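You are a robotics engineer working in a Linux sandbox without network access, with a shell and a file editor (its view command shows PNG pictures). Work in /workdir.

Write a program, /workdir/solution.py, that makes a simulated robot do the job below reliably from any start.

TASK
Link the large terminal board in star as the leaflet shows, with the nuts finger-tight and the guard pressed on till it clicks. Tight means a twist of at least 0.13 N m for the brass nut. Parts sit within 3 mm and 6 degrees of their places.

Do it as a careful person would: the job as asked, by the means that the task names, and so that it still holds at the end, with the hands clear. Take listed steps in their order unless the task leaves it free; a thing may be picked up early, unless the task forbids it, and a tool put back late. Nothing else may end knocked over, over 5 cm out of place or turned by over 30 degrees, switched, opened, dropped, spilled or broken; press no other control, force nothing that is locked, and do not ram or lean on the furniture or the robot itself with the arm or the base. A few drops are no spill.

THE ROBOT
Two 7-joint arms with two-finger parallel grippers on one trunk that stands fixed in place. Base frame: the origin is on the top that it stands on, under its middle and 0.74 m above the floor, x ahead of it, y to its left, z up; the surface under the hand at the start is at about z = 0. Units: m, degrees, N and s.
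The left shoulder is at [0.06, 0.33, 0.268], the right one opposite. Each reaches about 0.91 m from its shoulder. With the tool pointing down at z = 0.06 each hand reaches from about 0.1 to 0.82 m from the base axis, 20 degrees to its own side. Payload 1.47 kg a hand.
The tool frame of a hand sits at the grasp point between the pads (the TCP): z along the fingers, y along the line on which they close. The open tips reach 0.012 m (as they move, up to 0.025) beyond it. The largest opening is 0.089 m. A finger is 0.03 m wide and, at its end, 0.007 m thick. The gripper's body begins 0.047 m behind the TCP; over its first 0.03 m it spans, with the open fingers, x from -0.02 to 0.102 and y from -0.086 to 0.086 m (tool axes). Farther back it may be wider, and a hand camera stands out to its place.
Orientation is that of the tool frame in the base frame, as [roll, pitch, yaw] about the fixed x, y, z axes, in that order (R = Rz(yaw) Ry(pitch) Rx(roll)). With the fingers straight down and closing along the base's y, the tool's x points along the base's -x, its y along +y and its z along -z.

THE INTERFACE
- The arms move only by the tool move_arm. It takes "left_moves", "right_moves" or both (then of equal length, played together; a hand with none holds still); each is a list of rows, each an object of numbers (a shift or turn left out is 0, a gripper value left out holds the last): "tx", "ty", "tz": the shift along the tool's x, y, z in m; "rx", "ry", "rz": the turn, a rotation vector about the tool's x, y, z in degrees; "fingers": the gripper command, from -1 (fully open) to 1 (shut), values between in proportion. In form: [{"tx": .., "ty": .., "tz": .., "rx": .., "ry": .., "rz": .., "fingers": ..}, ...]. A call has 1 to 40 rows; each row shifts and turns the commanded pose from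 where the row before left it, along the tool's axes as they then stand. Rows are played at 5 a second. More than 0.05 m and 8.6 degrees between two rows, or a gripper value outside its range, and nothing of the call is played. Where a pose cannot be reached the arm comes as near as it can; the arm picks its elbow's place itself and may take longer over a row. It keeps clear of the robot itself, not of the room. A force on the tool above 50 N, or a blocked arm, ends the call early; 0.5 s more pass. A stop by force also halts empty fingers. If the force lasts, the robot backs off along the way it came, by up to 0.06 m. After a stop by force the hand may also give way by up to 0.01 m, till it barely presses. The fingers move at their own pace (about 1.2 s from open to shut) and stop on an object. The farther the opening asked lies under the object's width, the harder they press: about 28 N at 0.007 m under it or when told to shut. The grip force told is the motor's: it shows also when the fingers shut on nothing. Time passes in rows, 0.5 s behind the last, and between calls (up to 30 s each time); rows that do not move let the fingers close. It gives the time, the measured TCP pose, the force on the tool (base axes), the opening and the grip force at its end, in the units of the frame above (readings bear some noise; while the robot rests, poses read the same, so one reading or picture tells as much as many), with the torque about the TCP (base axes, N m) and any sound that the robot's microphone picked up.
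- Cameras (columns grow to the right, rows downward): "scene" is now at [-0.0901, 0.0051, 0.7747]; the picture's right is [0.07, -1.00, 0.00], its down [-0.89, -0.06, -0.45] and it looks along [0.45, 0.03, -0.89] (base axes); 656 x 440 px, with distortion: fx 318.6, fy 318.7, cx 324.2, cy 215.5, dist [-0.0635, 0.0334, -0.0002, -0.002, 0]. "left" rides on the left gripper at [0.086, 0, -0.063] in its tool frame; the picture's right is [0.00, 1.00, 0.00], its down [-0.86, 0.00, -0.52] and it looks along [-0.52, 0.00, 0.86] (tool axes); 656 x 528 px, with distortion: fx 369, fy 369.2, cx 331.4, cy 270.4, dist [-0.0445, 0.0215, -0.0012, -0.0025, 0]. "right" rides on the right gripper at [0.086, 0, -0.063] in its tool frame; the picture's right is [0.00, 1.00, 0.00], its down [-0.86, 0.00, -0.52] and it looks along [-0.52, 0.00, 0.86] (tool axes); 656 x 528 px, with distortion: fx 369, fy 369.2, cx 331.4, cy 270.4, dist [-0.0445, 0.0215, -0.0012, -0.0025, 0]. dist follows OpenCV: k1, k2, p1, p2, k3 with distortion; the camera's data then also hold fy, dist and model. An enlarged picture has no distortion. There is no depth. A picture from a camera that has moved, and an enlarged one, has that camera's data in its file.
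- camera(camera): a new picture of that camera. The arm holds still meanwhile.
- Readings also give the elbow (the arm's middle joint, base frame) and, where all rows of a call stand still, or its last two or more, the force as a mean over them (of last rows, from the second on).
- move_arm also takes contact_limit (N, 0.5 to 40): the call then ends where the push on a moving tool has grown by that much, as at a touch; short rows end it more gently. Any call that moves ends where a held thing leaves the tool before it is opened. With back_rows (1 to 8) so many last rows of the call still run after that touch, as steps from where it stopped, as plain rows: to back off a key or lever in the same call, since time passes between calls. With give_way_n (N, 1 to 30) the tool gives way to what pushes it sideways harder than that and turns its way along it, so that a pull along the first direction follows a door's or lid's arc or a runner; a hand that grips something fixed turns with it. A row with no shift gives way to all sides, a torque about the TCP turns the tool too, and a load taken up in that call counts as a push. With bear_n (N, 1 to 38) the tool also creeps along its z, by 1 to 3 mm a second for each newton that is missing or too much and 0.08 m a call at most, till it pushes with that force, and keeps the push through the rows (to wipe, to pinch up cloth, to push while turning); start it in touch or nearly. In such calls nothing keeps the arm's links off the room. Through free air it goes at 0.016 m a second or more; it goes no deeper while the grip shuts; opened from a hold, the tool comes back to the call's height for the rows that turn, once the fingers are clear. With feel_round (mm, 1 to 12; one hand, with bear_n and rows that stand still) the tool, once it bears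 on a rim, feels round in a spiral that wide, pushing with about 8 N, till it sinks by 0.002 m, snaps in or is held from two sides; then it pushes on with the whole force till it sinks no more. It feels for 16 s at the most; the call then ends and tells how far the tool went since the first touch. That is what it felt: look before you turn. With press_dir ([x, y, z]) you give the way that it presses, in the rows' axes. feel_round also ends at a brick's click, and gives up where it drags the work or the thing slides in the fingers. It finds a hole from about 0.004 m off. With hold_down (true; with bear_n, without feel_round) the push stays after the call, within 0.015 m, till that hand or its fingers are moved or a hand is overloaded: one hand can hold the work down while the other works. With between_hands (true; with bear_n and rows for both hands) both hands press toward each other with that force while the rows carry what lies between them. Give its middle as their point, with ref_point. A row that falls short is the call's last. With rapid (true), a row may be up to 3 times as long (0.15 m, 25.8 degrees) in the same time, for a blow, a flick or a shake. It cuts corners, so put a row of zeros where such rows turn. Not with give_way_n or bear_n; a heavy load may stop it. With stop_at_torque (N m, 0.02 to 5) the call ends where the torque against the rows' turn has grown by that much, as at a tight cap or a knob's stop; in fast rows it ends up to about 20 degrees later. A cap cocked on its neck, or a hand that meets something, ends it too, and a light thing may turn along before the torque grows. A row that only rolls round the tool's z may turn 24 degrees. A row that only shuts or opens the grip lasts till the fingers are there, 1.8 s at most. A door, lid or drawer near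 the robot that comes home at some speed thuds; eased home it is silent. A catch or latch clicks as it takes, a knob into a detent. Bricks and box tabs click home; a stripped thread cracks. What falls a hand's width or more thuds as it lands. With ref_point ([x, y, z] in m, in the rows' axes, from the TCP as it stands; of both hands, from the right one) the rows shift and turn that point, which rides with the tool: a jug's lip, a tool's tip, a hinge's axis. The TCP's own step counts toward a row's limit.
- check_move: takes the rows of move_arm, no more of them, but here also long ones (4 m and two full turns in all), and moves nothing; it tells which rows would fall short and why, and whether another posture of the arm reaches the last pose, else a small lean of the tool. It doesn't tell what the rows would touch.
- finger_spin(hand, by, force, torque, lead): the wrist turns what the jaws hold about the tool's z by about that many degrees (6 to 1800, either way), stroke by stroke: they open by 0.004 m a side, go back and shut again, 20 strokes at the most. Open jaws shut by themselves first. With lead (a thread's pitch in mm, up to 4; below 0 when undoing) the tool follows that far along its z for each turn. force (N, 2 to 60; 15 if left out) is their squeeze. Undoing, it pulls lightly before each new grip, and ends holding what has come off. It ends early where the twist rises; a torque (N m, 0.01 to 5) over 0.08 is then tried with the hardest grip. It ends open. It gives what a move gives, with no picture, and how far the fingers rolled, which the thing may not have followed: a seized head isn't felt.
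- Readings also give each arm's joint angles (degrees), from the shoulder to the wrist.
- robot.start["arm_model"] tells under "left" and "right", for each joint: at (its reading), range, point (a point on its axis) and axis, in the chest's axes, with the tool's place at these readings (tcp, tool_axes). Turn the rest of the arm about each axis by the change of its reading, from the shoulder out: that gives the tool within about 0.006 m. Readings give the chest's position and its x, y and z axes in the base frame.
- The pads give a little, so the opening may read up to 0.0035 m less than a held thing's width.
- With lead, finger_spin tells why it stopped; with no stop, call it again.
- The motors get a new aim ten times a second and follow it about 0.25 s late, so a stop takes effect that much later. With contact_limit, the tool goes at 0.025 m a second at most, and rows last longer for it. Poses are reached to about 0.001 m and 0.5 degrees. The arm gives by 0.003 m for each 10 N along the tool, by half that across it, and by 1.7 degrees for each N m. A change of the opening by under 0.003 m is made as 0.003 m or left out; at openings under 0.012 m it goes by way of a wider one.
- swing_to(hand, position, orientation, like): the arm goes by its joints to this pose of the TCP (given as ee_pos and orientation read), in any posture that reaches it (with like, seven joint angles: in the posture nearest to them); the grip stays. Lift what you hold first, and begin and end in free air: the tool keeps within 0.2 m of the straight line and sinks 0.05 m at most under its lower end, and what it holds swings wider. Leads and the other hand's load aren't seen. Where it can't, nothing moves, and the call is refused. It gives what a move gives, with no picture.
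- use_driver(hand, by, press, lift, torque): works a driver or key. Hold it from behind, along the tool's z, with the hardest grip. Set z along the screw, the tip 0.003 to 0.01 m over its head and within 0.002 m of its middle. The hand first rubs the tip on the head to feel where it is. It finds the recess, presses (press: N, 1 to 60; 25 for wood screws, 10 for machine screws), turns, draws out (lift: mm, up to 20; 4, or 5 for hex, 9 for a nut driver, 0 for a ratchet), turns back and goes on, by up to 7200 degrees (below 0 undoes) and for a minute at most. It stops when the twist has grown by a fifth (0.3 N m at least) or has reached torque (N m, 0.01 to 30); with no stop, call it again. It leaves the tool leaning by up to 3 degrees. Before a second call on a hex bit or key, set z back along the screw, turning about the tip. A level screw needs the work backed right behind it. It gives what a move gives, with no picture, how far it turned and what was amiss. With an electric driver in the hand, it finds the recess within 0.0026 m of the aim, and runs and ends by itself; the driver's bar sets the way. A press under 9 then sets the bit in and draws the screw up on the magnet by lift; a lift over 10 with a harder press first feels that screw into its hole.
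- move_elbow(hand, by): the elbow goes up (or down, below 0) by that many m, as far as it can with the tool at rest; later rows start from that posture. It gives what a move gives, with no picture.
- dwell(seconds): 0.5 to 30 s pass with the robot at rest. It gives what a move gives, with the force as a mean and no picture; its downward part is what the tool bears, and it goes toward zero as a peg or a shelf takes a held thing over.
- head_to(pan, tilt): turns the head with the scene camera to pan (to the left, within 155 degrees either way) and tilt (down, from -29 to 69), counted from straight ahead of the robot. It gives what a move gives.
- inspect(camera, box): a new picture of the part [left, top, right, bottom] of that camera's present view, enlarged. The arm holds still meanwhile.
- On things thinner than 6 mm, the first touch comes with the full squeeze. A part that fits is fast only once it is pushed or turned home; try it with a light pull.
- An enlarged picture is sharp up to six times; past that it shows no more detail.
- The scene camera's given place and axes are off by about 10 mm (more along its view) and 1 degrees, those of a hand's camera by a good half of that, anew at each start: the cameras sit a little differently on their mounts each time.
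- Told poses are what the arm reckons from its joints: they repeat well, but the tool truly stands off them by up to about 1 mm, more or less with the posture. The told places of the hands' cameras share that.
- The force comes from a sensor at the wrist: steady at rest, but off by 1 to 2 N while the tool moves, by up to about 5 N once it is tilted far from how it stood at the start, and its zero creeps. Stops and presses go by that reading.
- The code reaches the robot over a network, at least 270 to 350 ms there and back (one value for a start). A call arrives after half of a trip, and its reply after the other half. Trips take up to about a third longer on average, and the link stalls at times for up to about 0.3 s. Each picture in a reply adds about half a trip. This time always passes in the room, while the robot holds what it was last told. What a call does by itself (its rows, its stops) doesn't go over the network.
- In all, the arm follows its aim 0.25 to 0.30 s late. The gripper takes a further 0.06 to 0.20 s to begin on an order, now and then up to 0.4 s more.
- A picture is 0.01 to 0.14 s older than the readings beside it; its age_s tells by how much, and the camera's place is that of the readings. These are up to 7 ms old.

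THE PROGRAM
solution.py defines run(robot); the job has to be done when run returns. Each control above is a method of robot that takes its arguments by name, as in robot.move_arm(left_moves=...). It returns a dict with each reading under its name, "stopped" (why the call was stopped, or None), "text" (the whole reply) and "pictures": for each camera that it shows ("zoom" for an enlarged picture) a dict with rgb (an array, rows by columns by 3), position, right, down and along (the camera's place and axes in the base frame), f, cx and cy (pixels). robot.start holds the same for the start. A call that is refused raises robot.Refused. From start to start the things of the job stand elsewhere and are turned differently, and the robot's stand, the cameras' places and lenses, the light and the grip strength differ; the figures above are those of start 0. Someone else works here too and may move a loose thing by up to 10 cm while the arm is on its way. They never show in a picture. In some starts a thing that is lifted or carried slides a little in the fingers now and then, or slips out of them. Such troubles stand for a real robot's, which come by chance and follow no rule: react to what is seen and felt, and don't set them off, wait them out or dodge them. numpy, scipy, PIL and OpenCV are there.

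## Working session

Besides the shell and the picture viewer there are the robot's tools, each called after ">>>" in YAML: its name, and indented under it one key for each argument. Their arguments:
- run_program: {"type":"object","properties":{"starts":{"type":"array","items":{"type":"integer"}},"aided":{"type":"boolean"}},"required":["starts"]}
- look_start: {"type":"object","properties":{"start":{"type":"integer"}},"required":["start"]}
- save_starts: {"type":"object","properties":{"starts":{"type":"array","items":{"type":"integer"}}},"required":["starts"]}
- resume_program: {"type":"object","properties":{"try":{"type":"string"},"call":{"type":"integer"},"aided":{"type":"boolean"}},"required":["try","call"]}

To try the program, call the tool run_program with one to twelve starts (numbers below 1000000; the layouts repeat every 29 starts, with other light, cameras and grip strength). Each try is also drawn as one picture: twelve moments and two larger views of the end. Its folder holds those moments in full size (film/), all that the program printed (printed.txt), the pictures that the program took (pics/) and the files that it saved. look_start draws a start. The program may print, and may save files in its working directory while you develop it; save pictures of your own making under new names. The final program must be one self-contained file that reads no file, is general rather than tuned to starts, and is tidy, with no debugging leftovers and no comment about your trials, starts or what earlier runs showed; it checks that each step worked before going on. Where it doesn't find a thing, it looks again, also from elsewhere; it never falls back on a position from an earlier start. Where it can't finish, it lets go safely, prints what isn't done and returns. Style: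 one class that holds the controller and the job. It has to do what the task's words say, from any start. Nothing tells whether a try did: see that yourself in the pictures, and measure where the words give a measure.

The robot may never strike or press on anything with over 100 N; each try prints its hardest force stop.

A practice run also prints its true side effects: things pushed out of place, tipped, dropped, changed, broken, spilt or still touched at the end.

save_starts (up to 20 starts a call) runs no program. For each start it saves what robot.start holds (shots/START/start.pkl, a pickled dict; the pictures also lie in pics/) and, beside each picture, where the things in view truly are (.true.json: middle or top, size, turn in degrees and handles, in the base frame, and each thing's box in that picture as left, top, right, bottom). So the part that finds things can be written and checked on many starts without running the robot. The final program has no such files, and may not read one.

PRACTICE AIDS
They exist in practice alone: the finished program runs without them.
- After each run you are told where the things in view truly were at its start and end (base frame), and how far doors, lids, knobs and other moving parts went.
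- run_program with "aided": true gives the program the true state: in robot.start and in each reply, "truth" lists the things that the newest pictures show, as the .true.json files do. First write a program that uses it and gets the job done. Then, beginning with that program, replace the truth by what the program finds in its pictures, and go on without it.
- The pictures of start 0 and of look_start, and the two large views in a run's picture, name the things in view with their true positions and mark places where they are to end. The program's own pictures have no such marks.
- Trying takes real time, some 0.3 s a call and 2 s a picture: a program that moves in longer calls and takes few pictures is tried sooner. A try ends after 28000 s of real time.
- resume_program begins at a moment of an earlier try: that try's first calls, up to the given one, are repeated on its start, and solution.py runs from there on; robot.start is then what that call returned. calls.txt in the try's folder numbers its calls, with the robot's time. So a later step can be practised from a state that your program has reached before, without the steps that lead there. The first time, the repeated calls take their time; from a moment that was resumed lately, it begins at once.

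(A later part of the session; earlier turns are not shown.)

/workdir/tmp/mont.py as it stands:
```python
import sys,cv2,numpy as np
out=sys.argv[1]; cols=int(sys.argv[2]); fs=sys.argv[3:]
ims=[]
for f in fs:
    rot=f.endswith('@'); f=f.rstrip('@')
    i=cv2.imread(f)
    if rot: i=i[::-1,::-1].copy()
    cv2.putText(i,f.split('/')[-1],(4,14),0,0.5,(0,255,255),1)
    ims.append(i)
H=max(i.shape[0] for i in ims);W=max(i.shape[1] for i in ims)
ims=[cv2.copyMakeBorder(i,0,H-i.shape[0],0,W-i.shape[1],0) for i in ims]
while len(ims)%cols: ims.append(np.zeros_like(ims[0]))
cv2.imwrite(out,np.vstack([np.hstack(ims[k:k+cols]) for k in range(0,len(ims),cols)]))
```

View /workdir/tmp/a.png

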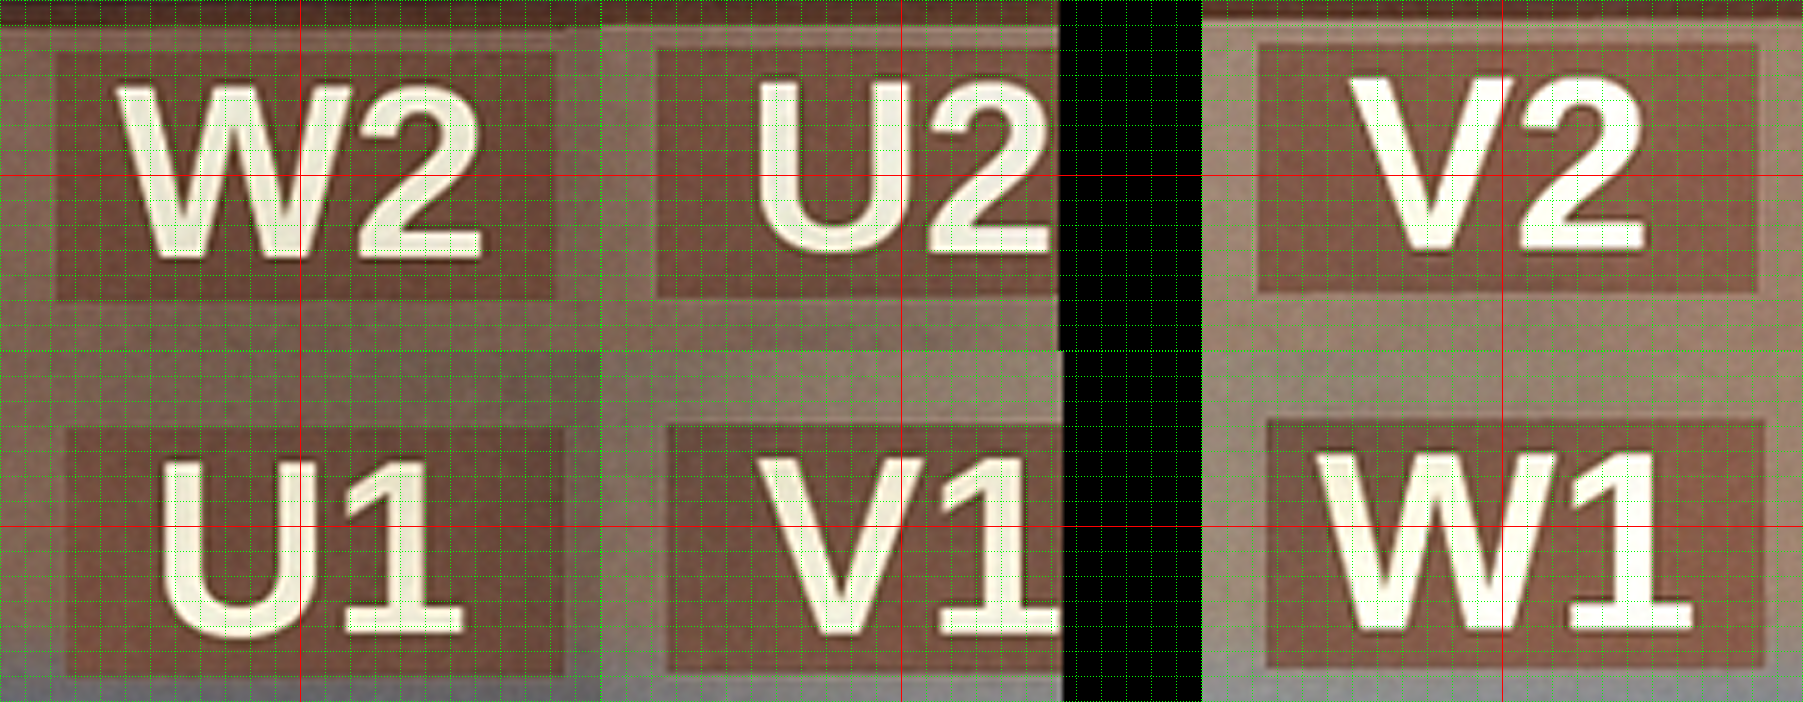

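```bash
cd /workdir; cat > tmp/base.py <<'E'
import numpy as np, pickle
from scipy.spatial.transform import Rotation as Rot
np.set_printoptions(precision=2,suppress=True,linewidth=200)
def R_of(o): return Rot.from_euler('xyz',o,degrees=True).as_matrix()
def down(yaw=0,pitch=0):
    return Rot.from_euler('z',yaw,degrees=True).as_matrix()@Rot.from_euler('y',pitch,degrees=True).as_matrix()@np.diag([-1.,1,-1])
class C:
    def __init__(s,r):
        s.r=r; s.last=r.start; s.cmd={h:s.pose(h) for h in('left','right')}
    def pose(s,h): return np.array(s.last[h+'_ee_pos']),R_of(s.last[h+'_orientation'])
    def err(s,h,tag):
        p,R=s.pose(h); pc,Rc=s.cmd[h]; L=s.last
        extra=[l for l in L['text'].split('\n') if not l.startswith(('time','left_','right_','chest','head','left joints','right joints'))]
        print(tag,'t',L['time'],'p',p*1000,'err',(p-pc)*1000,np.degrees(Rot.from_matrix(R@Rc.T).as_rotvec()).round(1),'F',L[h+'_wrist_force'],L[h+'_ft_torque'],'w',L[h+'_grip_width'],L[h+'_gripper_force'],'q7',L[h+'_joint angles'][6],L['stopped'],extra)
    def sync(s,h): s.cmd[h]=s.pose(h)
    def go(s,h,p=None,R=None,w=None,step=0.03,still=0,**k):
        p0,R0=s.cmd[h]; p=p0 if p is None else np.array(p); R=R0 if R is None else R
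        rv=Rot.from_matrix(R0.T@R).as_rotvec()
        n=int(max(1,np.ceil(np.linalg.norm(p-p0)/step),np.ceil(np.degrees(np.linalg.norm(rv))/8)))
        rows=[];Rc=R0
        for i in range(n):
            t=Rc.T@(p-p0)/n; r=np.degrees(rv)/n
            rows.append(dict(tx=t[0],ty=t[1],tz=t[2],rx=r[0],ry=r[1],rz=r[2]))
            Rc=Rc@Rot.from_rotvec(rv/n).as_matrix()
        if w is not None: rows[0]['fingers']=float(np.clip(1-2*w/0.0888,-1,1))
        rows+=[{} for _ in range(still)]
        s.last=s.r.move_arm(**{h+'_moves':rows},**k); s.cmd[h]=(p,R)
        s.err(h,'go '+str(k))
    def grip(s,h,w):
        s.last=s.r.move_arm(**{h+'_moves':[dict(fingers=float(np.clip(1-2*w/0.0888,-1,1)))]}); s.err(h,'grip %.4f'%w)
    def do(s,h,name,**k):
        s.last=getattr(s.r,name)(**k); s.err(h,name+str(k))
E
cat tmp/base.py - > solution.py <<'E'
def run(robot):
    c=C(robot); h='left'
    c.go(h,[0.42,0.30,0.15],down(90))
    for w in (0.0888,0.07,0.055,0.04,0.031,0.022,0.017,0.01,0.004,0):
        c.grip(h,w)
        c.go(h,[0.42,0.30,0.031],still=2)
        robot.camera(camera='left')
        c.go(h,[0.42,0.30,0.005],step=0.001,contact_limit=3)
        c.do(h,'dwell',seconds=0.5)
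        c.sync(h)
        c.go(h,[0.42,0.30,0.04],down(90),still=2)
    c.go(h,[0.42,0.30,0.028],still=2)
    c.go(h,still=10,bear_n=5)
    c.go(h,still=10,bear_n=10)
    c.go(h,still=10,bear_n=20)
    c.go(h,still=2)
    c.sync(h)
    c.go(h,[0.42,0.30,0.04],down(90),still=2)
    c.go(h,[0.42,0.20,0.2],down(90),still=2)
    c.go('right',[0.42,-0.05,0.2],down(0)@Rot.from_euler('x',0,degrees=True).as_matrix(),still=2)
    c.go('right',[0.42,-0.03,0.2],Rot.from_euler('x',50,degrees=True).as_matrix()@down(-90)@Rot.from_euler('z',180,degrees=True).as_matrix()@Rot.from_euler('z',180,degrees=True).as_matrix(),still=2)
    robot.camera(camera='right')
    robot.camera(camera='scene')
E
```

```text
(no output)
```

>>> run_program:
  starts: [1]
  aided: true

```text
start 1: the program ran to its end; ended at 116 s after 72 calls; force stops 0; side effects: none; picture: runs/006_start1/film.png
truly, at the start (base frame, m): star link middle [0.34, 0.21, 0.018], turned 0.0 degrees; phase barrier middle [0.295, -0.202, 0.03], turned -90.0 degrees; phase barrier middle [0.295, -0.258, 0.03], turned -90.0 degrees; brass nut middle [0.328, 0.378, 0.005], turned -171.0 degrees; brass nut middle [0.154, 0.057, 0.005], turned 142.0 degrees; brass nut middle [0.489, 0.15, 0.005], turned -111.0 degrees; finger guard middle [0.219, -0.117, 0.016], turned -82.0 degrees; leaflet middle [0.686, -0.025, 0.133], turned -100.0 degrees
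truly, at the end (base frame, m): star link middle [0.34, 0.21, 0.018], turned 0.0 degrees; phase barrier middle [0.295, -0.202, 0.03], turned -90.0 degrees; phase barrier middle [0.295, -0.258, 0.03], turned -90.0 degrees; brass nut middle [0.328, 0.378, 0.005], turned -171.0 degrees; brass nut middle [0.154, 0.057, 0.005], turned 142.0 degrees; brass nut middle [0.489, 0.15, 0.005], turned -111.0 degrees; finger guard middle [0.219, -0.117, 0.016], turned -82.0 degrees; leaflet middle [0.686, -0.025, 0.133], turned -100.0 degrees
, 0.0, 0.3] [0.0, 0.03, -0.01] w 0.004 0.0 q7 -87.3 None []
go {} t 84.1 p [420.1 300.8  40.3] err [0.1 0.8 0.3] [0. 0. 0.] F [0.1, -0.2, -0.1] [0.01, 0.02, 0.0] w 0.004 0.1 q7 -86.1 None []
grip 0.0000 t 85.3 p [420.1 300.8  40.2] err [0.1 0.8 0.2] [0.1 0.  0. ] F [0.1, -0.1, -0.1] [0.0, 0.01, 0.0] w 0.0 23.4 q7 -86.1 None []
go {} t 86.8 p [420.2 300.2  30.5] err [ 0.2  0.2 -0.5] [0.1 0.  0. ] F [0.1, -0.2, 0.0] [0.02, 0.02, 0.0] w 0.0 22.3 q7 -86.8 None []
go {'contact_limit': 3} t 89.8 p [420.3 300.2  24.3] err [ 0.3  0.2 19.3] [0. 0. 0.] F [-0.1, 0.0, 0.5] [-0.01, 0.01, 0.01] w 0.0 22.1 q7 -87.4 stopped in row 9 (left hand): the force on the tool changed by as much as was asked; the commanded pose now lies on the row's line, as far along as the tool got ["stopped in row 9 (left hand): the force on the tool changed by as much as was asked; the commanded pose now lies on the row's line, as far along as the tool got"]
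dwell{'seconds': 0.5} t 91.0 p [420.3 300.3  24.3] err [ 0.3  0.3 19.3] [0. 0. 0.] F [-0.1, -0.1, 0.3] [0.0, 0.02, 0.0] w 0.0 23.0 q7 -87.4 None []
go {} t 92.5 p [420.  300.2  40.2] err [0.  0.2 0.2] [0. 0. 0.] F [-0.1, -0.2, -0.1] [0.02, -0.01, 0.0] w 0.0 22.9 q7 -86.0 None []
go {} t 93.9 p [419.5 299.9  28. ] err [-0.5 -0.1  0. ] [0.1 0.  0. ] F [0.0, 0.0, 0.0] [-0.01, 0.01, 0.0] w 0.0 22.7 q7 -87.0 None []
go {'bear_n': 5} t 97.0 p [419.5 300.1  24.3] err [-0.5  0.1 -3.7] [0. 0. 0.] F [-2.5, 0.5, 6.0] [-0.02, 0.08, -0.01] w 0.0 22.6 q7 -87.4 None []
go {'bear_n': 10} t 100.0 p [419.5 300.1  24.3] err [-0.5  0.1 -3.7] [0. 0. 0.] F [-3.7, 0.5, 9.0] [0.01, 0.12, 0.01] w 0.0 23.1 q7 -87.4 None []
go {'bear_n': 20} t 103.1 p [419.6 300.1  24.2] err [-0.4  0.1 -3.8] [-0.   0.1  0. ] F [-8.3, 0.9, 19.8] [0.02, 0.25, 0.02] w 0.0 22.6 q7 -87.5 None []
go {} t 104.6 p [419.6 300.1  24.2] err [-0.4  0.1 -3.8] [-0.   0.1  0. ] F [-8.3, 1.0, 19.8] [0.02, 0.23, -0.01] w 0.0 22.1 q7 -87.5 None []
go {} t 106.0 p [420.1 299.8  32.2] err [ 0.1 -0.2 -7.8] [ 0.1 -0.   0. ] F [0.1, -0.1, -0.1] [0.01, 0.02, 0.0] w 0.0 22.6 q7 -86.6 None []
go {} t 108.7 p [419.6 199.8 193.2] err [-0.4 -0.2 -6.8] [ 0.1 -0.   0. ] F [0.1, -0.1, -0.2] [0.0, 0.01, 0.0] w 0.0 23.1 q7 -69.0 None []
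go {} t 111.5 p [419.4 -49.7 200. ] err [-0.6  0.3  0. ] [-0.   0.1  0. ] F [0.2, 0.1, 0.0] [-0.03, 0.01, 0.0] w 0.0888 0.0 q7 -122.3 None []
go {} t 115.4 p [419.6 -30.  199.3] err [-0.4  0.  -0.7] [-0.3  0.1  0.1] F [0.5, 0.0, -0.5] [-0.03, 0.07, 0.05] w 0.0888 0.1 q7 -78.5 None []
```

```bash
cd /workdir; cat $(ls -d runs/* | tail -1)/printed.txt
```

```text
go {} t 3.1 p [420.  300.1 150.2] err [0.  0.1 0.2] [-0.1  0.3  0.2] F [0.3, -0.1, 0.1] [0.03, 0.05, 0.0] w 0.0888 0.0 q7 -81.3 None []
grip 0.0888 t 4.2 p [420.  299.8 150.4] err [ 0.  -0.2  0.4] [-0.   0.2  0.1] F [0.1, 0.0, 0.1] [0.0, 0.03, 0.0] w 0.0888 0.1 q7 -81.3 None []
go {} t 6.2 p [419.3 300.1  31.8] err [-0.7  0.1  0.8] [-0.   0.2  0.1] F [0.1, -0.1, 0.0] [0.02, 0.01, 0.0] w 0.0888 0.0 q7 -87.0 None []
go {'contact_limit': 3} t 11.8 p [420.1 300.   12.3] err [0.1 0.  7.3] [-0.   0.1  0.1] F [-0.5, -0.2, 1.0] [0.02, -0.02, 0.0] w 0.0888 0.7 q7 -89.1 stopped in row 22 (left hand): the force on the tool changed by as much as was asked; the commanded pose now lies on the row's line, as far along as the tool got ["stopped in row 22 (left hand): the force on the tool changed by as much as was asked; the commanded pose now lies on the row's line, as far along as the tool got"]
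dwell{'seconds': 0.5} t 13.1 p [420.3 300.   12.3] err [0.3 0.  7.3] [-0.   0.2  0.1] F [-0.3, -0.1, 0.7] [0.02, -0.02, 0.01] w 0.0888 0.0 q7 -89.1 None []
go {} t 14.6 p [419.5 300.   39.8] err [-0.5  0.  -0.2] [ 0.  -0.4  0.1] F [0.0, -0.1, -0.2] [0.02, 0.0, 0.0] w 0.0888 0.1 q7 -86.0 None []
grip 0.0700 t 16.0 p [419.6 300.   39.7] err [-0.4  0.  -0.3] [ 0.  -0.3  0.1] F [-0.1, -0.1, -0.1] [0.01, -0.02, 0.0] w 0.07 0.1 q7 -86.0 None []
go {} t 17.5 p [419.1 299.9  30.5] err [-0.9 -0.1 -0.5] [-0.  -0.2  0. ] F [-0.1, 0.0, 0.0] [0.0, -0.02, 0.0] w 0.07 0.0 q7 -86.9 None []
go {'contact_limit': 3} t 21.6 p [419.7 299.8  18.6] err [-0.3 -0.2 13.6] [ 0.  -0.1  0. ] F [0.0, 0.0, 0.5] [0.0, 0.04, 0.0] w 0.07 0.4 q7 -88.2 stopped in row 15 (left hand): the force on the tool changed by as much as was asked; the commanded pose now lies on the row's line, as far along as the tool got ["stopped in row 15 (left hand): the force on the tool changed by as much as was asked; the commanded pose now lies on the row's line, as far along as the tool got"]
dwell{'seconds': 0.5} t 22.9 p [419.7 299.8  18.7] err [-0.3 -0.2 13.7] [-0.  -0.2  0. ] F [-0.1, 0.1, 0.4] [0.01, 0.01, 0.0] w 0.07 0.3 q7 -88.2 None []
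go {} t 24.4 p [419.9 299.9  39.9] err [-0.1 -0.1 -0.1] [0. 0. 0.] F [0.0, -0.1, -0.2] [0.0, 0.0, 0.0] w 0.07 0.0 q7 -86.1 None []
grip 0.0550 t 25.8 p [419.9 299.8  39.8] err [-0.1 -0.2 -0.2] [0. 0. 0.] F [0.1, -0.2, -0.1] [0.02, 0.01, 0.0] w 0.0548 0.1 q7 -86.1 None []
go {} t 27.2 p [419.1 299.9  30.9] err [-0.9 -0.1 -0.1] [0.1 0.  0. ] F [0.1, 0.0, 0.0] [0.01, 0.01, 0.0] w 0.0548 0.1 q7 -86.8 None []
go {'contact_limit': 3} t 30.6 p [419.7 299.9  22. ] err [-0.3 -0.1 17. ] [0. 0. 0.] F [0.1, 0.0, 0.4] [-0.01, 0.01, 0.0] w 0.0548 0.0 q7 -87.8 stopped in row 11 (left hand): the force on the tool changed by as much as was asked; the commanded pose now lies on the row's line, as far along as the tool got ["stopped in row 11 (left hand): the force on the tool changed by as much as was asked; the commanded pose now lies on the row's line, as far along as the tool got"]
dwell{'seconds': 0.5} t 31.9 p [419.7 299.9  22. ] err [-0.3 -0.1 17. ] [0. 0. 0.] F [-0.1, 0.0, 0.2] [0.0, 0.0, -0.01] w 0.0548 0.1 q7 -87.8 None []
go {} t 33.4 p [420.2 299.8  40.4] err [ 0.2 -0.2  0.4] [0. 0. 0.] F [-0.1, 0.0, 0.0] [-0.01, -0.02, -0.01] w 0.0548 0.1 q7 -86.0 None []
grip 0.0400 t 34.9 p [420.2 299.8  40.3] err [ 0.2 -0.2  0.3] [0. 0. 0.] F [-0.3, 0.0, -0.1] [0.0, -0.04, -0.01] w 0.04 0.0 q7 -86.0 None []
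go {} t 36.3 p [420.3 299.9  31.1] err [ 0.3 -0.1  0.1] [0. 0. 0.] F [-0.1, 0.0, 0.0] [-0.01, -0.02, 0.0] w 0.04 0.1 q7 -86.9 None []
go {'contact_limit': 3} t 39.5 p [420.5 300.2  24.3] err [ 0.5  0.2 19.3] [0. 0. 0.] F [-0.1, -0.1, 0.1] [0.01, -0.01, 0.0] w 0.04 0.0 q7 -87.6 stopped in row 10 (left hand): the force on the tool changed by as much as was asked; the commanded pose now lies on the row's line, as far along as the tool got ["stopped in row 10 (left hand): the force on the tool changed by as much as was asked; the commanded pose now lies on the row's line, as far along as the tool got"]
dwell{'seconds': 0.5} t 40.8 p [420.6 300.2  24.3] err [ 0.6  0.2 19.3] [0. 0. 0.] F [-0.2, 0.0, 0.1] [0.0, -0.01, 0.0] w 0.04 0.3 q7 -87.6 None []
go {} t 42.3 p [419.7 300.2  40. ] err [-0.3  0.2  0. ] [0. 0. 0.] F [0.1, 0.0, -0.1] [0.0, 0.02, 0.0] w 0.04 0.1 q7 -86.0 None []
grip 0.0310 t 43.7 p [419.7 300.2  39.9] err [-0.3  0.2 -0.1] [0. 0. 0.] F [0.0, -0.1, -0.2] [0.01, 0.01, -0.01] w 0.0308 0.1 q7 -86.0 None []
go {} t 45.1 p [419.2 300.   30.7] err [-0.8  0.  -0.3] [0.1 0.  0. ] F [0.1, 0.0, 0.1] [0.0, 0.02, 0.0] w 0.0308 0.0 q7 -86.8 None []
go {'contact_limit': 3} t 48.0 p [419.9 300.2  24.8] err [-0.1  0.2 19.8] [0. 0. 0.] F [-0.1, -0.1, 0.4] [0.01, -0.01, -0.01] w 0.0308 0.5 q7 -87.5 stopped in row 8 (left hand): the force on the tool changed by as much as was asked; the commanded pose now lies on the row's line, as far along as the tool got ["stopped in row 8 (left hand): the force on the tool changed by as much as was asked; the commanded pose now lies on the row's line, as far along as the tool got"]
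dwell{'seconds': 0.5} t 49.3 p [419.9 300.2  24.8] err [-0.1  0.2 19.8] [0. 0. 0.] F [-0.2, -0.3, 0.2] [0.03, -0.01, -0.01] w 0.0308 0.2 q7 -87.5 None []
go {} t 50.8 p [419.2 299.8  40.4] err [-0.8 -0.2  0.4] [0. 0. 0.] F [0.1, -0.1, -0.1] [0.02, 0.01, -0.01] w 0.0308 0.1 q7 -85.9 None []
grip 0.0220 t 52.0 p [419.3 299.8  40.3] err [-0.7 -0.2  0.3] [0. 0. 0.] F [0.1, -0.2, -0.1] [0.02, 0.02, 0.0] w 0.022 0.0 q7 -85.9 None []
go {} t 53.5 p [419.1 299.9  30.8] err [-0.9 -0.1 -0.2] [0.1 0.  0. ] F [-0.1, -0.2, 0.1] [0.03, 0.0, 0.01] w 0.022 0.1 q7 -86.8 None []
go {'contact_limit': 3} t 56.3 p [420.  299.8  25.2] err [ 0.  -0.2 20.2] [0. 0. 0.] F [-0.1, 0.0, 0.3] [-0.01, 0.01, 0.0] w 0.022 0.1 q7 -87.4 stopped in row 8 (left hand): the force on the tool changed by as much as was asked; the commanded pose now lies on the row's line, as far along as the tool got ["stopped in row 8 (left hand): the force on the tool changed by as much as was asked; the commanded pose now lies on the row's line, as far along as the tool got"]
dwell{'seconds': 0.5} t 57.6 p [420.  299.8  25.2] err [ 0.  -0.2 20.2] [0. 0. 0.] F [-0.1, -0.1, 0.2] [0.0, 0.01, 0.0] w 0.022 0.2 q7 -87.4 None []
go {} t 59.1 p [419.7 299.7  40. ] err [-0.3 -0.3  0. ] [0. 0. 0.] F [0.0, 0.0, -0.1] [-0.01, 0.01, -0.01] w 0.022 0.1 q7 -85.9 None []
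grip 0.0170 t 60.3 p [419.7 299.7  39.9] err [-0.3 -0.3 -0.1] [0. 0. 0.] F [0.1, -0.2, -0.1] [0.02, 0.01, -0.01] w 0.0168 0.2 q7 -85.9 None []
go {} t 61.8 p [419.6 299.8  30.5] err [-0.4 -0.2 -0.5] [0.1 0.  0. ] F [0.1, 0.1, 0.0] [-0.03, 0.01, 0.01] w 0.0168 0.0 q7 -86.8 None []
go {'contact_limit': 3} t 64.5 p [419.8 299.5  25.2] err [-0.2 -0.5 20.2] [0. 0. 0.] F [0.3, 0.1, 0.3] [-0.03, 0.02, 0.0] w 0.0168 0.0 q7 -87.3 stopped in row 7 (left hand): the force on the tool changed by as much as was asked; the commanded pose now lies on the row's line, as far along as the tool got ["stopped in row 7 (left hand): the force on the tool changed by as much as was asked; the commanded pose now lies on the row's line, as far along as the tool got"]
dwell{'seconds': 0.5} t 65.8 p [419.7 299.5  25.2] err [-0.3 -0.5 20.2] [0. 0. 0.] F [0.2, -0.2, 0.4] [0.01, 0.03, 0.01] w 0.0168 0.0 q7 -87.3 None []
go {} t 67.2 p [419.8 300.8  40.3] err [-0.2  0.8  0.3] [0. 0. 0.] F [0.1, -0.2, -0.2] [0.03, 0.01, -0.01] w 0.0168 0.1 q7 -86.1 None []
grip 0.0100 t 68.7 p [419.8 300.7  40.1] err [-0.2  0.7  0.1] [0. 0. 0.] F [0.0, -0.2, -0.2] [0.03, -0.01, -0.01] w 0.01 0.1 q7 -86.1 None []
go {} t 70.2 p [420.3 300.9  30.6] err [ 0.3  0.9 -0.4] [0.1 0.  0. ] F [0.0, -0.1, 0.0] [0.0, 0.0, 0.01] w 0.01 0.1 q7 -87.0 None []
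go {'contact_limit': 3} t 73.0 p [420.4 300.5  25.1] err [ 0.4  0.5 20.1] [0. 0. 0.] F [0.2, -0.1, 0.3] [0.0, 0.02, -0.01] w 0.01 0.0 q7 -87.5 stopped in row 8 (left hand): the force on the tool changed by as much as was asked; the commanded pose now lies on the row's line, as far along as the tool got ["stopped in row 8 (left hand): the force on the tool changed by as much as was asked; the commanded pose now lies on the row's line, as far along as the tool got"]
dwell{'seconds': 0.5} t 74.3 p [420.4 300.5  25.1] err [ 0.4  0.5 20.1] [0. 0. 0.] F [0.0, -0.1, 0.4] [0.0, -0.02, 0.0] w 0.01 0.0 q7 -87.5 None []
go {} t 75.7 p [419.1 299.9  39.9] err [-0.9 -0.1 -0.1] [0. 0. 0.] F [0.3, -0.1, -0.1] [-0.01, 0.04, 0.0] w 0.01 0.1 q7 -85.9 None []
grip 0.0040 t 77.0 p [419.2 299.9  39.9] err [-0.8 -0.1 -0.1] [0.1 0.  0. ] F [0.1, 0.0, -0.1] [-0.01, 0.01, 0.0] w 0.004 0.1 q7 -85.9 None []
go {} t 78.4 p [419.6 299.8  30.8] err [-0.4 -0.2 -0.2] [0.1 0.  0. ] F [0.2, 0.0, -0.2] [-0.01, 0.03, 0.01] w 0.004 0.1 q7 -86.7 None []
go {'contact_limit': 3} t 81.3 p [419.3 299.8  24.8] err [-0.7 -0.2 19.8] [0. 0. 0.] F [0.1, 0.1, 0.5] [-0.01, 0.01, 0.0] w 0.004 0.0 q7 -87.3 stopped in row 8 (left hand): the force on the tool changed by as much as was asked; the commanded pose now lies on the row's line, as far along as the tool got ["stopped in row 8 (left hand): the force on the tool changed by as much as was asked; the commanded pose now lies on the row's line, as far along as the tool got"]
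dwell{'seconds': 0.5} t 82.6 p [419.3 299.8  24.8] err [-0.7 -0.2 19.8] [0. 0. 0.] F [0.1, 0.0, 0.3] [0.0, 0.03, -0.01] w 0.004 0.0 q7 -87.3 None []
go {} t 84.1 p [420.1 300.8  40.3] err [0.1 0.8 0.3] [0. 0. 0.] F [0.1, -0.2, -0.1] [0.01, 0.02, 0.0] w 0.004 0.1 q7 -86.1 None []
grip 0.0000 t 85.3 p [420.1 300.8  40.2] err [0.1 0.8 0.2] [0.1 0.  0. ] F [0.1, -0.1, -0.1] [0.0, 0.01, 0.0] w 0.0 23.4 q7 -86.1 None []
go {} t 86.8 p [420.2 300.2  30.5] err [ 0.2  0.2 -0.5] [0.1 0.  0. ] F [0.1, -0.2, 0.0] [0.02, 0.02, 0.0] w 0.0 22.3 q7 -86.8 None []
go {'contact_limit': 3} t 89.8 p [420.3 300.2  24.3] err [ 0.3  0.2 19.3] [0. 0. 0.] F [-0.1, 0.0, 0.5] [-0.01, 0.01, 0.01] w 0.0 22.1 q7 -87.4 stopped in row 9 (left hand): the force on the tool changed by as much as was asked; the commanded pose now lies on the row's line, as far along as the tool got ["stopped in row 9 (left hand): the force on the tool changed by as much as was asked; the commanded pose now lies on the row's line, as far along as the tool got"]
dwell{'seconds': 0.5} t 91.0 p [420.3 300.3  24.3] err [ 0.3  0.3 19.3] [0. 0. 0.] F [-0.1, -0.1, 0.3] [0.0, 0.02, 0.0] w 0.0 23.0 q7 -87.4 None []
go {} t 92.5 p [420.  300.2  40.2] err [0.  0.2 0.2] [0. 0. 0.] F [-0.1, -0.2, -0.1] [0.02, -0.01, 0.0] w 0.0 22.9 q7 -86.0 None []
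go {} t 93.9 p [419.5 299.9  28. ] err [-0.5 -0.1  0. ] [0.1 0.  0. ] F [0.0, 0.0, 0.0] [-0.01, 0.01, 0.0] w 0.0 22.7 q7 -87.0 None []
go {'bear_n': 5} t 97.0 p [419.5 300.1  24.3] err [-0.5  0.1 -3.7] [0. 0. 0.] F [-2.5, 0.5, 6.0] [-0.02, 0.08, -0.01] w 0.0 22.6 q7 -87.4 None []
go {'bear_n': 10} t 100.0 p [419.5 300.1  24.3] err [-0.5  0.1 -3.7] [0. 0. 0.] F [-3.7, 0.5, 9.0] [0.01, 0.12, 0.01] w 0.0 23.1 q7 -87.4 None []
go {'bear_n': 20} t 103.1 p [419.6 300.1  24.2] err [-0.4  0.1 -3.8] [-0.   0.1  0. ] F [-8.3, 0.9, 19.8] [0.02, 0.25, 0.02] w 0.0 22.6 q7 -87.5 None []
go {} t 104.6 p [419.6 300.1  24.2] err [-0.4  0.1 -3.8] [-0.   0.1  0. ] F [-8.3, 1.0, 19.8] [0.02, 0.23, -0.01] w 0.0 22.1 q7 -87.5 None []
go {} t 106.0 p [420.1 299.8  32.2] err [ 0.1 -0.2 -7.8] [ 0.1 -0.   0. ] F [0.1, -0.1, -0.1] [0.01, 0.02, 0.0] w 0.0 22.6 q7 -86.6 None []
go {} t 108.7 p [419.6 199.8 193.2] err [-0.4 -0.2 -6.8] [ 0.1 -0.   0. ] F [0.1, -0.1, -0.2] [0.0, 0.01, 0.0] w 0.0 23.1 q7 -69.0 None []
go {} t 111.5 p [419.4 -49.7 200. ] err [-0.6  0.3  0. ] [-0.   0.1  0. ] F [0.2, 0.1, 0.0] [-0.03, 0.01, 0.0] w 0.0888 0.0 q7 -122.3 None []
go {} t 115.4 p [419.6 -30.  199.3] err [-0.4  0.  -0.7] [-0.3  0.1  0.1] F [0.5, 0.0, -0.5] [-0.03, 0.07, 0.05] w 0.0888 0.1 q7 -78.5 None []
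```

```bash
cd /workdir; cat >> tmp/base.py <<'E'
    def free(s,h,p,R=None,tol=0.0008,**k):
        s.go(h,p,R,still=1,**k)
        for i in range(2):
            q,_=s.pose(h)
            if np.linalg.norm(q-p)<tol: break
            s.cmd[h]=(q,s.cmd[h][1]); s.go(h,p,still=1)
    def truth(s,cam,name):
        r=s.r.camera(camera=cam)
        print('TRUTH',[(t['name'],t['centre'],t['yaw'],t['tilt']) for t in (r['truth']['things'] if isinstance(r['truth'],dict) else r['truth']) if t['name'] in name])
E
sed -i "s/L\['stopped'\],extra)/extra)/" tmp/base.py
cat tmp/base.py - > solution.py <<'E'
def run(robot):
    c=C(robot); h='left'
    print(robot.start['truth'])
    c.go('right',[0.35,-0.35,0.3],down(0))
    c.go(h,[0.34,0.21,0.10],down(0),w=0.034)
    robot.camera(camera=h)
    c.free(h,[0.34,0.21,0.055])
    c.go(h,[0.34,0.21,0.038],step=0.003,contact_limit=4)
    c.grip(h,0.012)
    robot.camera(camera=h)
    c.go(h,[0.34,0.21,0.12],step=0.02)
    robot.camera(camera=h)
    c.go(h,[0.3825,0.0,0.12],down(90))
    c.free(h,[0.3825,0.0,0.089])
    c.truth(h,['star link'])
    robot.inspect(camera=h,box=[178,150,478,400])
    c.go(h,[0.3825,0.0,0.06],step=0.001,contact_limit=6)
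    c.truth(h,['star link'])
    c.sync(h)
    c.grip(h,0.028)
    c.go(h,[0.3825,0.0,0.12],down(90))
    c.truth(h,['star link'])
    # nut at 0.328,0.378 yaw -171
    c.free(h,[0.328,0.378,0.10],down(9))
    robot.camera(camera=h)
    c.free(h,[0.328,0.378,0.045],down(9))
    robot.camera(camera=h)
    c.go(h,[0.328,0.378,0.0272],step=0.003,contact_limit=4)
    c.grip(h,0.008)
    robot.camera(camera=h)
    c.go(h,[0.328,0.378,0.12],step=0.02)
    robot.inspect(camera=h,box=[268,280,388,400])
    c.go(h,[0.3825,0.045,0.12],down(90))
    c.free(h,[0.3825,0.045,0.092])
    c.truth(h,['brass nut'])
    robot.inspect(camera=h,box=[268,280,388,400])
    c.go(h,[0.3825,0.045,0.075],step=0.001,contact_limit=3)
    c.truth(h,['brass nut'])
    robot.inspect(camera=h,box=[268,280,388,400])
    c.do(h,'finger_spin',hand=h,by=360,lead=1.5,torque=0.2)
    print(c.last['text'])
    c.truth(h,['brass nut'])
    robot.inspect(camera=h,box=[268,280,388,400])
E
```

```text
(no output)
```

>>> run_program:
  starts: [1]
  aided: true

```text
start 1: the program ran to its end; ended at 84 s after 41 calls; force stops 0; side effects: none; picture: runs/007_start1/film.png
truly, at the start (base frame, m): star link middle [0.34, 0.21, 0.018], turned 0.0 degrees; phase barrier middle [0.295, -0.202, 0.03], turned -90.0 degrees; phase barrier middle [0.295, -0.258, 0.03], turned -90.0 degrees; brass nut middle [0.328, 0.378, 0.005], turned -171.0 degrees; brass nut middle [0.154, 0.057, 0.005], turned 142.0 degrees; brass nut middle [0.489, 0.15, 0.005], turned -111.0 degrees; finger guard middle [0.219, -0.117, 0.016], turned -82.0 degrees; leaflet middle [0.686, -0.025, 0.133], turned -100.0 degrees
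truly, at the end (base frame, m): star link middle [0.383, -0.001, 0.046], turned 90.0 degrees; phase barrier middle [0.295, -0.202, 0.03], turned -90.0 degrees; phase barrier middle [0.295, -0.258, 0.03], turned -90.0 degrees; brass nut middle [0.383, 0.045, 0.059], turned -90.0 degrees; brass nut middle [0.154, 0.057, 0.005], turned 142.0 degrees; brass nut middle [0.489, 0.15, 0.005], turned -111.0 degrees; finger guard middle [0.219, -0.117, 0.016], turned -82.0 degrees; leaflet middle [0.686, -0.025, 0.133], turned -100.0 degrees
7.7  26.6] err [ 0.2 -0.3 -0.6] [0.3 0.  0.3] F [0.1, -0.1, 0.0] [0.01, 0.0, 0.0] w 0.0168 21.3 q7 -166.3 []
go {} t 43.3 p [328.1 377.7 120.1] err [ 0.1 -0.3  0.1] [0.3 0.  0.2] F [0.0, -0.2, -0.1] [0.03, 0.0, 0.0] w 0.0168 21.2 q7 -162.8 []
go {} t 47.2 p [383.3  44.3 120. ] err [ 0.8 -0.7  0. ] [ 0.   0.1 -0.3] F [-0.1, 0.1, 0.0] [-0.02, -0.01, 0.0] w 0.0168 20.7 q7 -48.6 []
go {} t 48.5 p [383.4  44.4  91.3] err [ 0.9 -0.6 -0.7] [-0.   0.1  0.2] F [0.0, -0.2, -0.1] [0.03, 0.0, 0.0] w 0.0168 21.2 q7 -47.6 []
go {} t 49.7 p [382.1  45.4  92.5] err [-0.4  0.4  0.5] [-0.   0.1  0.2] F [0.2, -0.1, -0.2] [0.01, 0.03, 0.0] w 0.0168 21.6 q7 -47.7 []
TRUTH [('brass nut', [0.382, 0.045, 0.071], -90.0, 0), ('brass nut', [0.154, 0.057, 0.005], 142.0, 0), ('brass nut', [0.489, 0.15, 0.005], -111.0, 0)]
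go {'contact_limit': 3} t 53.9 p [382.6  45.3  82.9] err [0.1 0.3 7.9] [-0.   0.1  0.2] F [0.0, 0.0, 0.4] [0.01, 0.01, 0.0] w 0.0168 21.2 q7 -47.5 ["stopped in row 13 (left hand): the force on the tool changed by as much as was asked; the commanded pose now lies on the row's line, as far along as the tool got"]
TRUTH [('brass nut', [0.382, 0.045, 0.061], -90.0, 0), ('brass nut', [0.154, 0.057, 0.005], 142.0, 0), ('brass nut', [0.489, 0.15, 0.005], -111.0, 0)]
finger_spin{'hand': 'left', 'by': 360, 'lead': 1.5, 'torque': 0.2} t 82.8 p [382.7  45.   81.3] err [0.2 0.  6.3] [-0.1  0.3 -0.2] F [0.3, 0.1, -0.1] [-0.02, 0.04, 0.01] w 0.0272 0.0 q7 -47.2 ['fingers rolled: 360.0', 'strokes: 4']
time: 82.8
left_ee_pos: [0.3827, 0.045, 0.0813]
left_orientation: [179.7, -0.1, -90.2]
left_wrist_force: [0.3, 0.1, -0.1]
left_mean force: [0.11, 0.11, -0.04]
left_ft_torque: [-0.02, 0.04, 0.01]
left_grip_width: 0.0272
left_gripper_force: 0.0
left_joint angles: [27.2, 6.7, 14.1, 136.0, -2.2, 37.7, -47.2]
left_elbow: [0.1299, 0.2801, 0.553]
right_ee_pos: [0.3498, -0.3492, 0.3002]
right_orientation: [-180.0, 0.0, -180.0]
right_wrist_force: [0.1, 0.1, -0.1]
right_mean force: [0.2, 0.16, -0.06]
right_ft_torque: [-0.03, 0.02, 0.0]
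right_grip_width: 0.0888
right_gripper_force: 0.0
right_joint angles: [70.7, -64.2, -43.3, 134.0, -38.8, 99.8, -139.3]
right_elbow: [0.0121, -0.5748, 0.43]
chest position: [-0.0, 0.0, 0.268]
chest axes: [[1.0, 0.0, 0.0], [0.0, 1.0, 0.0], [0.0, 0.0, 1.0]]
head pan, tilt: [0.2, 60.1]
fingers rolled: 360.0
strokes: 4
TRUTH [('brass nut', [0.383, 0.045, 0.059], -90.0, 0), ('brass nut', [0.154, 0.057, 0.005], 142.0, 0), ('brass nut', [0.489, 0.15, 0.005], -111.0, 0)]
```

```bash
cd /workdir; D=$(ls -d runs/* | tail -1); tail -n +2 $D/printed.txt; head -c 300 $D/printed.txt; ls $D/pics/*.png; python3 tmp/mont.py tmp/a.png 3 $(ls $D/pics/*.png | tail -n +4 | head -9);python3 tmp/mont.py tmp/b.png 3 $(ls $D/pics/*.png | tail -n +13 | head -9)
```

```text
go {} t 1.7 p [ 349.3 -349.6  300.3] err [-0.7  0.4  0.3] [ 0.1 -0.1  0. ] F [0.1, -0.3, -0.4] [0.02, 0.01, 0.0] w 0.0888 0.1 q7 -139.3 []
go {} t 4.0 p [339.7 209.3 100. ] err [-0.3 -0.7  0. ] [-0.   0.1  0.1] F [0.1, -0.1, 0.3] [0.0, 0.0, 0.0] w 0.0336 0.1 q7 -150.8 []
go {} t 5.9 p [340.  209.8  54.8] err [ 0.  -0.2 -0.2] [-0.   0.1  0.1] F [0.1, 0.0, 0.0] [-0.01, 0.02, 0.0] w 0.0336 0.0 q7 -152.3 []
go {'contact_limit': 4} t 8.0 p [339.7 209.9  37.8] err [-0.3 -0.1 -0.2] [ 0.1  0.2 -0. ] F [0.1, -0.1, 0.0] [0.01, 0.02, 0.0] w 0.0336 0.0 q7 -153.4 []
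grip 0.0120 t 9.6 p [339.9 209.8  38. ] err [-0.1 -0.2  0. ] [-0.   0.1  0. ] F [0.2, -0.2, 0.0] [0.01, 0.03, -0.01] w 0.022 26.6 q7 -153.4 []
go {} t 11.9 p [339.4 209.7 120.4] err [-0.6 -0.3  0.4] [-0.   0.1  0.1] F [0.0, -0.1, -0.6] [0.01, 0.0, -0.01] w 0.022 27.0 q7 -150.5 []
go {} t 15.6 p [382.   -0.5 119.1] err [-0.5 -0.5 -0.9] [0.1 0.1 0. ] F [0.1, -0.1, -0.4] [0.01, 0.01, -0.01] w 0.022 27.3 q7 -43.7 []
go {} t 17.0 p [382.   -0.2  88.8] err [-0.5 -0.2 -0.2] [ 0.   0.1 -0.1] F [0.0, 0.0, -0.4] [0.0, 0.0, 0.0] w 0.022 26.8 q7 -43.4 []
TRUTH [('star link', [0.382, 0.0, 0.069], 90.0, 0)]
go {'contact_limit': 6} t 24.2 p [382.6  -0.5  65.8] err [ 0.1 -0.5  5.8] [-0.  -0.  -0.1] F [0.0, 0.1, 0.3] [-0.03, 0.0, 0.0] w 0.022 27.2 q7 -43.0 ["stopped in row 28 (left hand): the force on the tool changed by as much as was asked; the commanded pose now lies on the row's line, as far along as the tool got"]
TRUTH [('star link', [0.383, -0.001, 0.046], 90.0, 0)]
grip 0.0280 t 25.9 p [382.6  -0.5  65.8] err [0. 0. 0.] [ 0.   0.1 -0. ] F [0.0, 0.0, -0.1] [-0.01, 0.0, 0.0] w 0.0284 0.0 q7 -43.0 []
go {} t 27.2 p [381.7  -0.  120.1] err [-0.8 -0.   0.1] [-0.1  0.  -0.1] F [0.1, -0.1, -0.1] [0.01, 0.01, 0.0] w 0.0284 0.0 q7 -43.7 []
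TRUTH [('star link', [0.383, -0.001, 0.046], 90.0, 0)]
go {} t 31.3 p [326.3 378.5 100.5] err [-1.7  0.5  0.5] [-0.3 -0.1  0.2] F [0.0, -0.1, 0.0] [0.01, 0.0, 0.0] w 0.0284 0.1 q7 -164.0 []
go {} t 32.6 p [328.3 377.2 100.7] err [ 0.3 -0.8  0.7] [-0.2 -0.1  0.2] F [0.0, -0.2, -0.2] [0.03, 0.0, 0.0] w 0.0284 0.0 q7 -163.7 []
go {} t 33.9 p [328.4 378.3  99.4] err [ 0.4  0.3 -0.6] [-0.2 -0.1  0.2] F [0.0, 0.0, -0.1] [0.0, 0.0, 0.0] w 0.0284 0.0 q7 -163.9 []
go {} t 35.8 p [327.9 378.8  44.6] err [-0.1  0.8 -0.4] [0.3 0.  0.3] F [-0.2, 0.0, 0.0] [0.0, -0.03, 0.0] w 0.0284 0.0 q7 -164.7 []
go {} t 37.1 p [328.  377.8  44.6] err [ 0.  -0.2 -0.4] [0.3 0.  0.2] F [0.1, -0.1, 0.1] [0.02, 0.01, 0.0] w 0.0284 0.2 q7 -164.5 []
go {'contact_limit': 4} t 39.6 p [328.  377.5  26.4] err [ 0.  -0.5 -0.8] [0.3 0.  0.2] F [-0.2, -0.3, 0.0] [0.04, -0.03, 0.0] w 0.0284 0.0 q7 -166.3 []
grip 0.0080 t 41.0 p [328.2 377.7  26.6] err [ 0.2 -0.3 -0.6] [0.3 0.  0.3] F [0.1, -0.1, 0.0] [0.01, 0.0, 0.0] w 0.0168 21.3 q7 -166.3 []
go {} t 43.3 p [328.1 377.7 120.1] err [ 0.1 -0.3  0.1] [0.3 0.  0.2] F [0.0, -0.2, -0.1] [0.03, 0.0, 0.0] w 0.0168 21.2 q7 -162.8 []
go {} t 47.2 p [383.3  44.3 120. ] err [ 0.8 -0.7  0. ] [ 0.   0.1 -0.3] F [-0.1, 0.1, 0.0] [-0.02, -0.01, 0.0] w 0.0168 20.7 q7 -48.6 []
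go {} t 48.5 p [383.4  44.4  91.3] err [ 0.9 -0.6 -0.7] [-0.   0.1  0.2] F [0.0, -0.2, -0.1] [0.03, 0.0, 0.0] w 0.0168 21.2 q7 -47.6 []
go {} t 49.7 p [382.1  45.4  92.5] err [-0.4  0.4  0.5] [-0.   0.1  0.2] F [0.2, -0.1, -0.2] [0.01, 0.03, 0.0] w 0.0168 21.6 q7 -47.7 []
TRUTH [('brass nut', [0.382, 0.045, 0.071], -90.0, 0), ('brass nut', [0.154, 0.057, 0.005], 142.0, 0), ('brass nut', [0.489, 0.15, 0.005], -111.0, 0)]
go {'contact_limit': 3} t 53.9 p [382.6  45.3  82.9] err [0.1 0.3 7.9] [-0.   0.1  0.2] F [0.0, 0.0, 0.4] [0.01, 0.01, 0.0] w 0.0168 21.2 q7 -47.5 ["stopped in row 13 (left hand): the force on the tool changed by as much as was asked; the commanded pose now lies on the row's line, as far along as the tool got"]
TRUTH [('brass nut', [0.382, 0.045, 0.061], -90.0, 0), ('brass nut', [0.154, 0.057, 0.005], 142.0, 0), ('brass nut', [0.489, 0.15, 0.005], -111.0, 0)]
finger_spin{'hand': 'left', 'by': 360, 'lead': 1.5, 'torque': 0.2} t 82.8 p [382.7  45.   81.3] err [0.2 0.  6.3] [-0.1  0.3 -0.2] F [0.3, 0.1, -0.1] [-0.02, 0.04, 0.01] w 0.0272 0.0 q7 -47.2 ['fingers rolled: 360.0', 'strokes: 4']
time: 82.8
left_ee_pos: [0.3827, 0.045, 0.0813]
left_orientation: [179.7, -0.1, -90.2]
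left_wrist_force: [0.3, 0.1, -0.1]
left_mean force: [0.11, 0.11, -0.04]
left_ft_torque: [-0.02, 0.04, 0.01]
left_grip_width: 0.0272
left_gripper_force: 0.0
left_joint angles: [27.2, 6.7, 14.1, 136.0, -2.2, 37.7, -47.2]
left_elbow: [0.1299, 0.2801, 0.553]
right_ee_pos: [0.3498, -0.3492, 0.3002]
right_orientation: [-180.0, 0.0, -180.0]
right_wrist_force: [0.1, 0.1, -0.1]
right_mean force: [0.2, 0.16, -0.06]
right_ft_torque: [-0.03, 0.02, 0.0]
right_grip_width: 0.0888
right_gripper_force: 0.0
right_joint angles: [70.7, -64.2, -43.3, 134.0, -38.8, 99.8, -139.3]
right_elbow: [0.0121, -0.5748, 0.43]
chest position: [-0.0, 0.0, 0.268]
chest axes: [[1.0, 0.0, 0.0], [0.0, 1.0, 0.0], [0.0, 0.0, 1.0]]
head pan, tilt: [0.2, 60.1]
fingers rolled: 360.0
strokes: 4
TRUTH [('brass nut', [0.383, 0.045, 0.059], -90.0, 0), ('brass nut', [0.154, 0.057, 0.005], 142.0, 0), ('brass nut', [0.489, 0.15, 0.005], -111.0, 0)]
[{'name': 'star link', 'centre': [0.34, 0.21, 0.018], 'size': [0.112, 0.022, 0.003], 'yaw': 0.0, 'tilt': 0, 'foot_top_z': [0.016, 0.019]}, {'name': 'phase barrier', 'centre': [0.295, -0.202, 0.03], 'size': [0.004, 0.04, 0.048], 'yaw': -90.0, 'tilt': 0, 'foot_top_z': [0.006, 0.054]}, {'name': 'phase runs/007_start1/pics/000_left.png
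runs/007_start1/pics/000_right.png
runs/007_start1/pics/000_scene.png
runs/007_start1/pics/003_left.png
runs/007_start1/pics/008_left.png
runs/007_start1/pics/011_left.png
runs/007_start1/pics/015_left.png
runs/007_start1/pics/016_zoom.png
runs/007_start1/pics/019_left.png
runs/007_start1/pics/022_left.png
runs/007_start1/pics/027_left.png
runs/007_start1/pics/031_left.png
runs/007_start1/pics/034_left.png
runs/007_start1/pics/037_zoom.png
runs/007_start1/pics/042_left.png
runs/007_start1/pics/043_zoom.png
runs/007_start1/pics/046_left.png
runs/007_start1/pics/047_zoom.png
runs/007_start1/pics/050_left.png
runs/007_start1/pics/051_zoom.png
```

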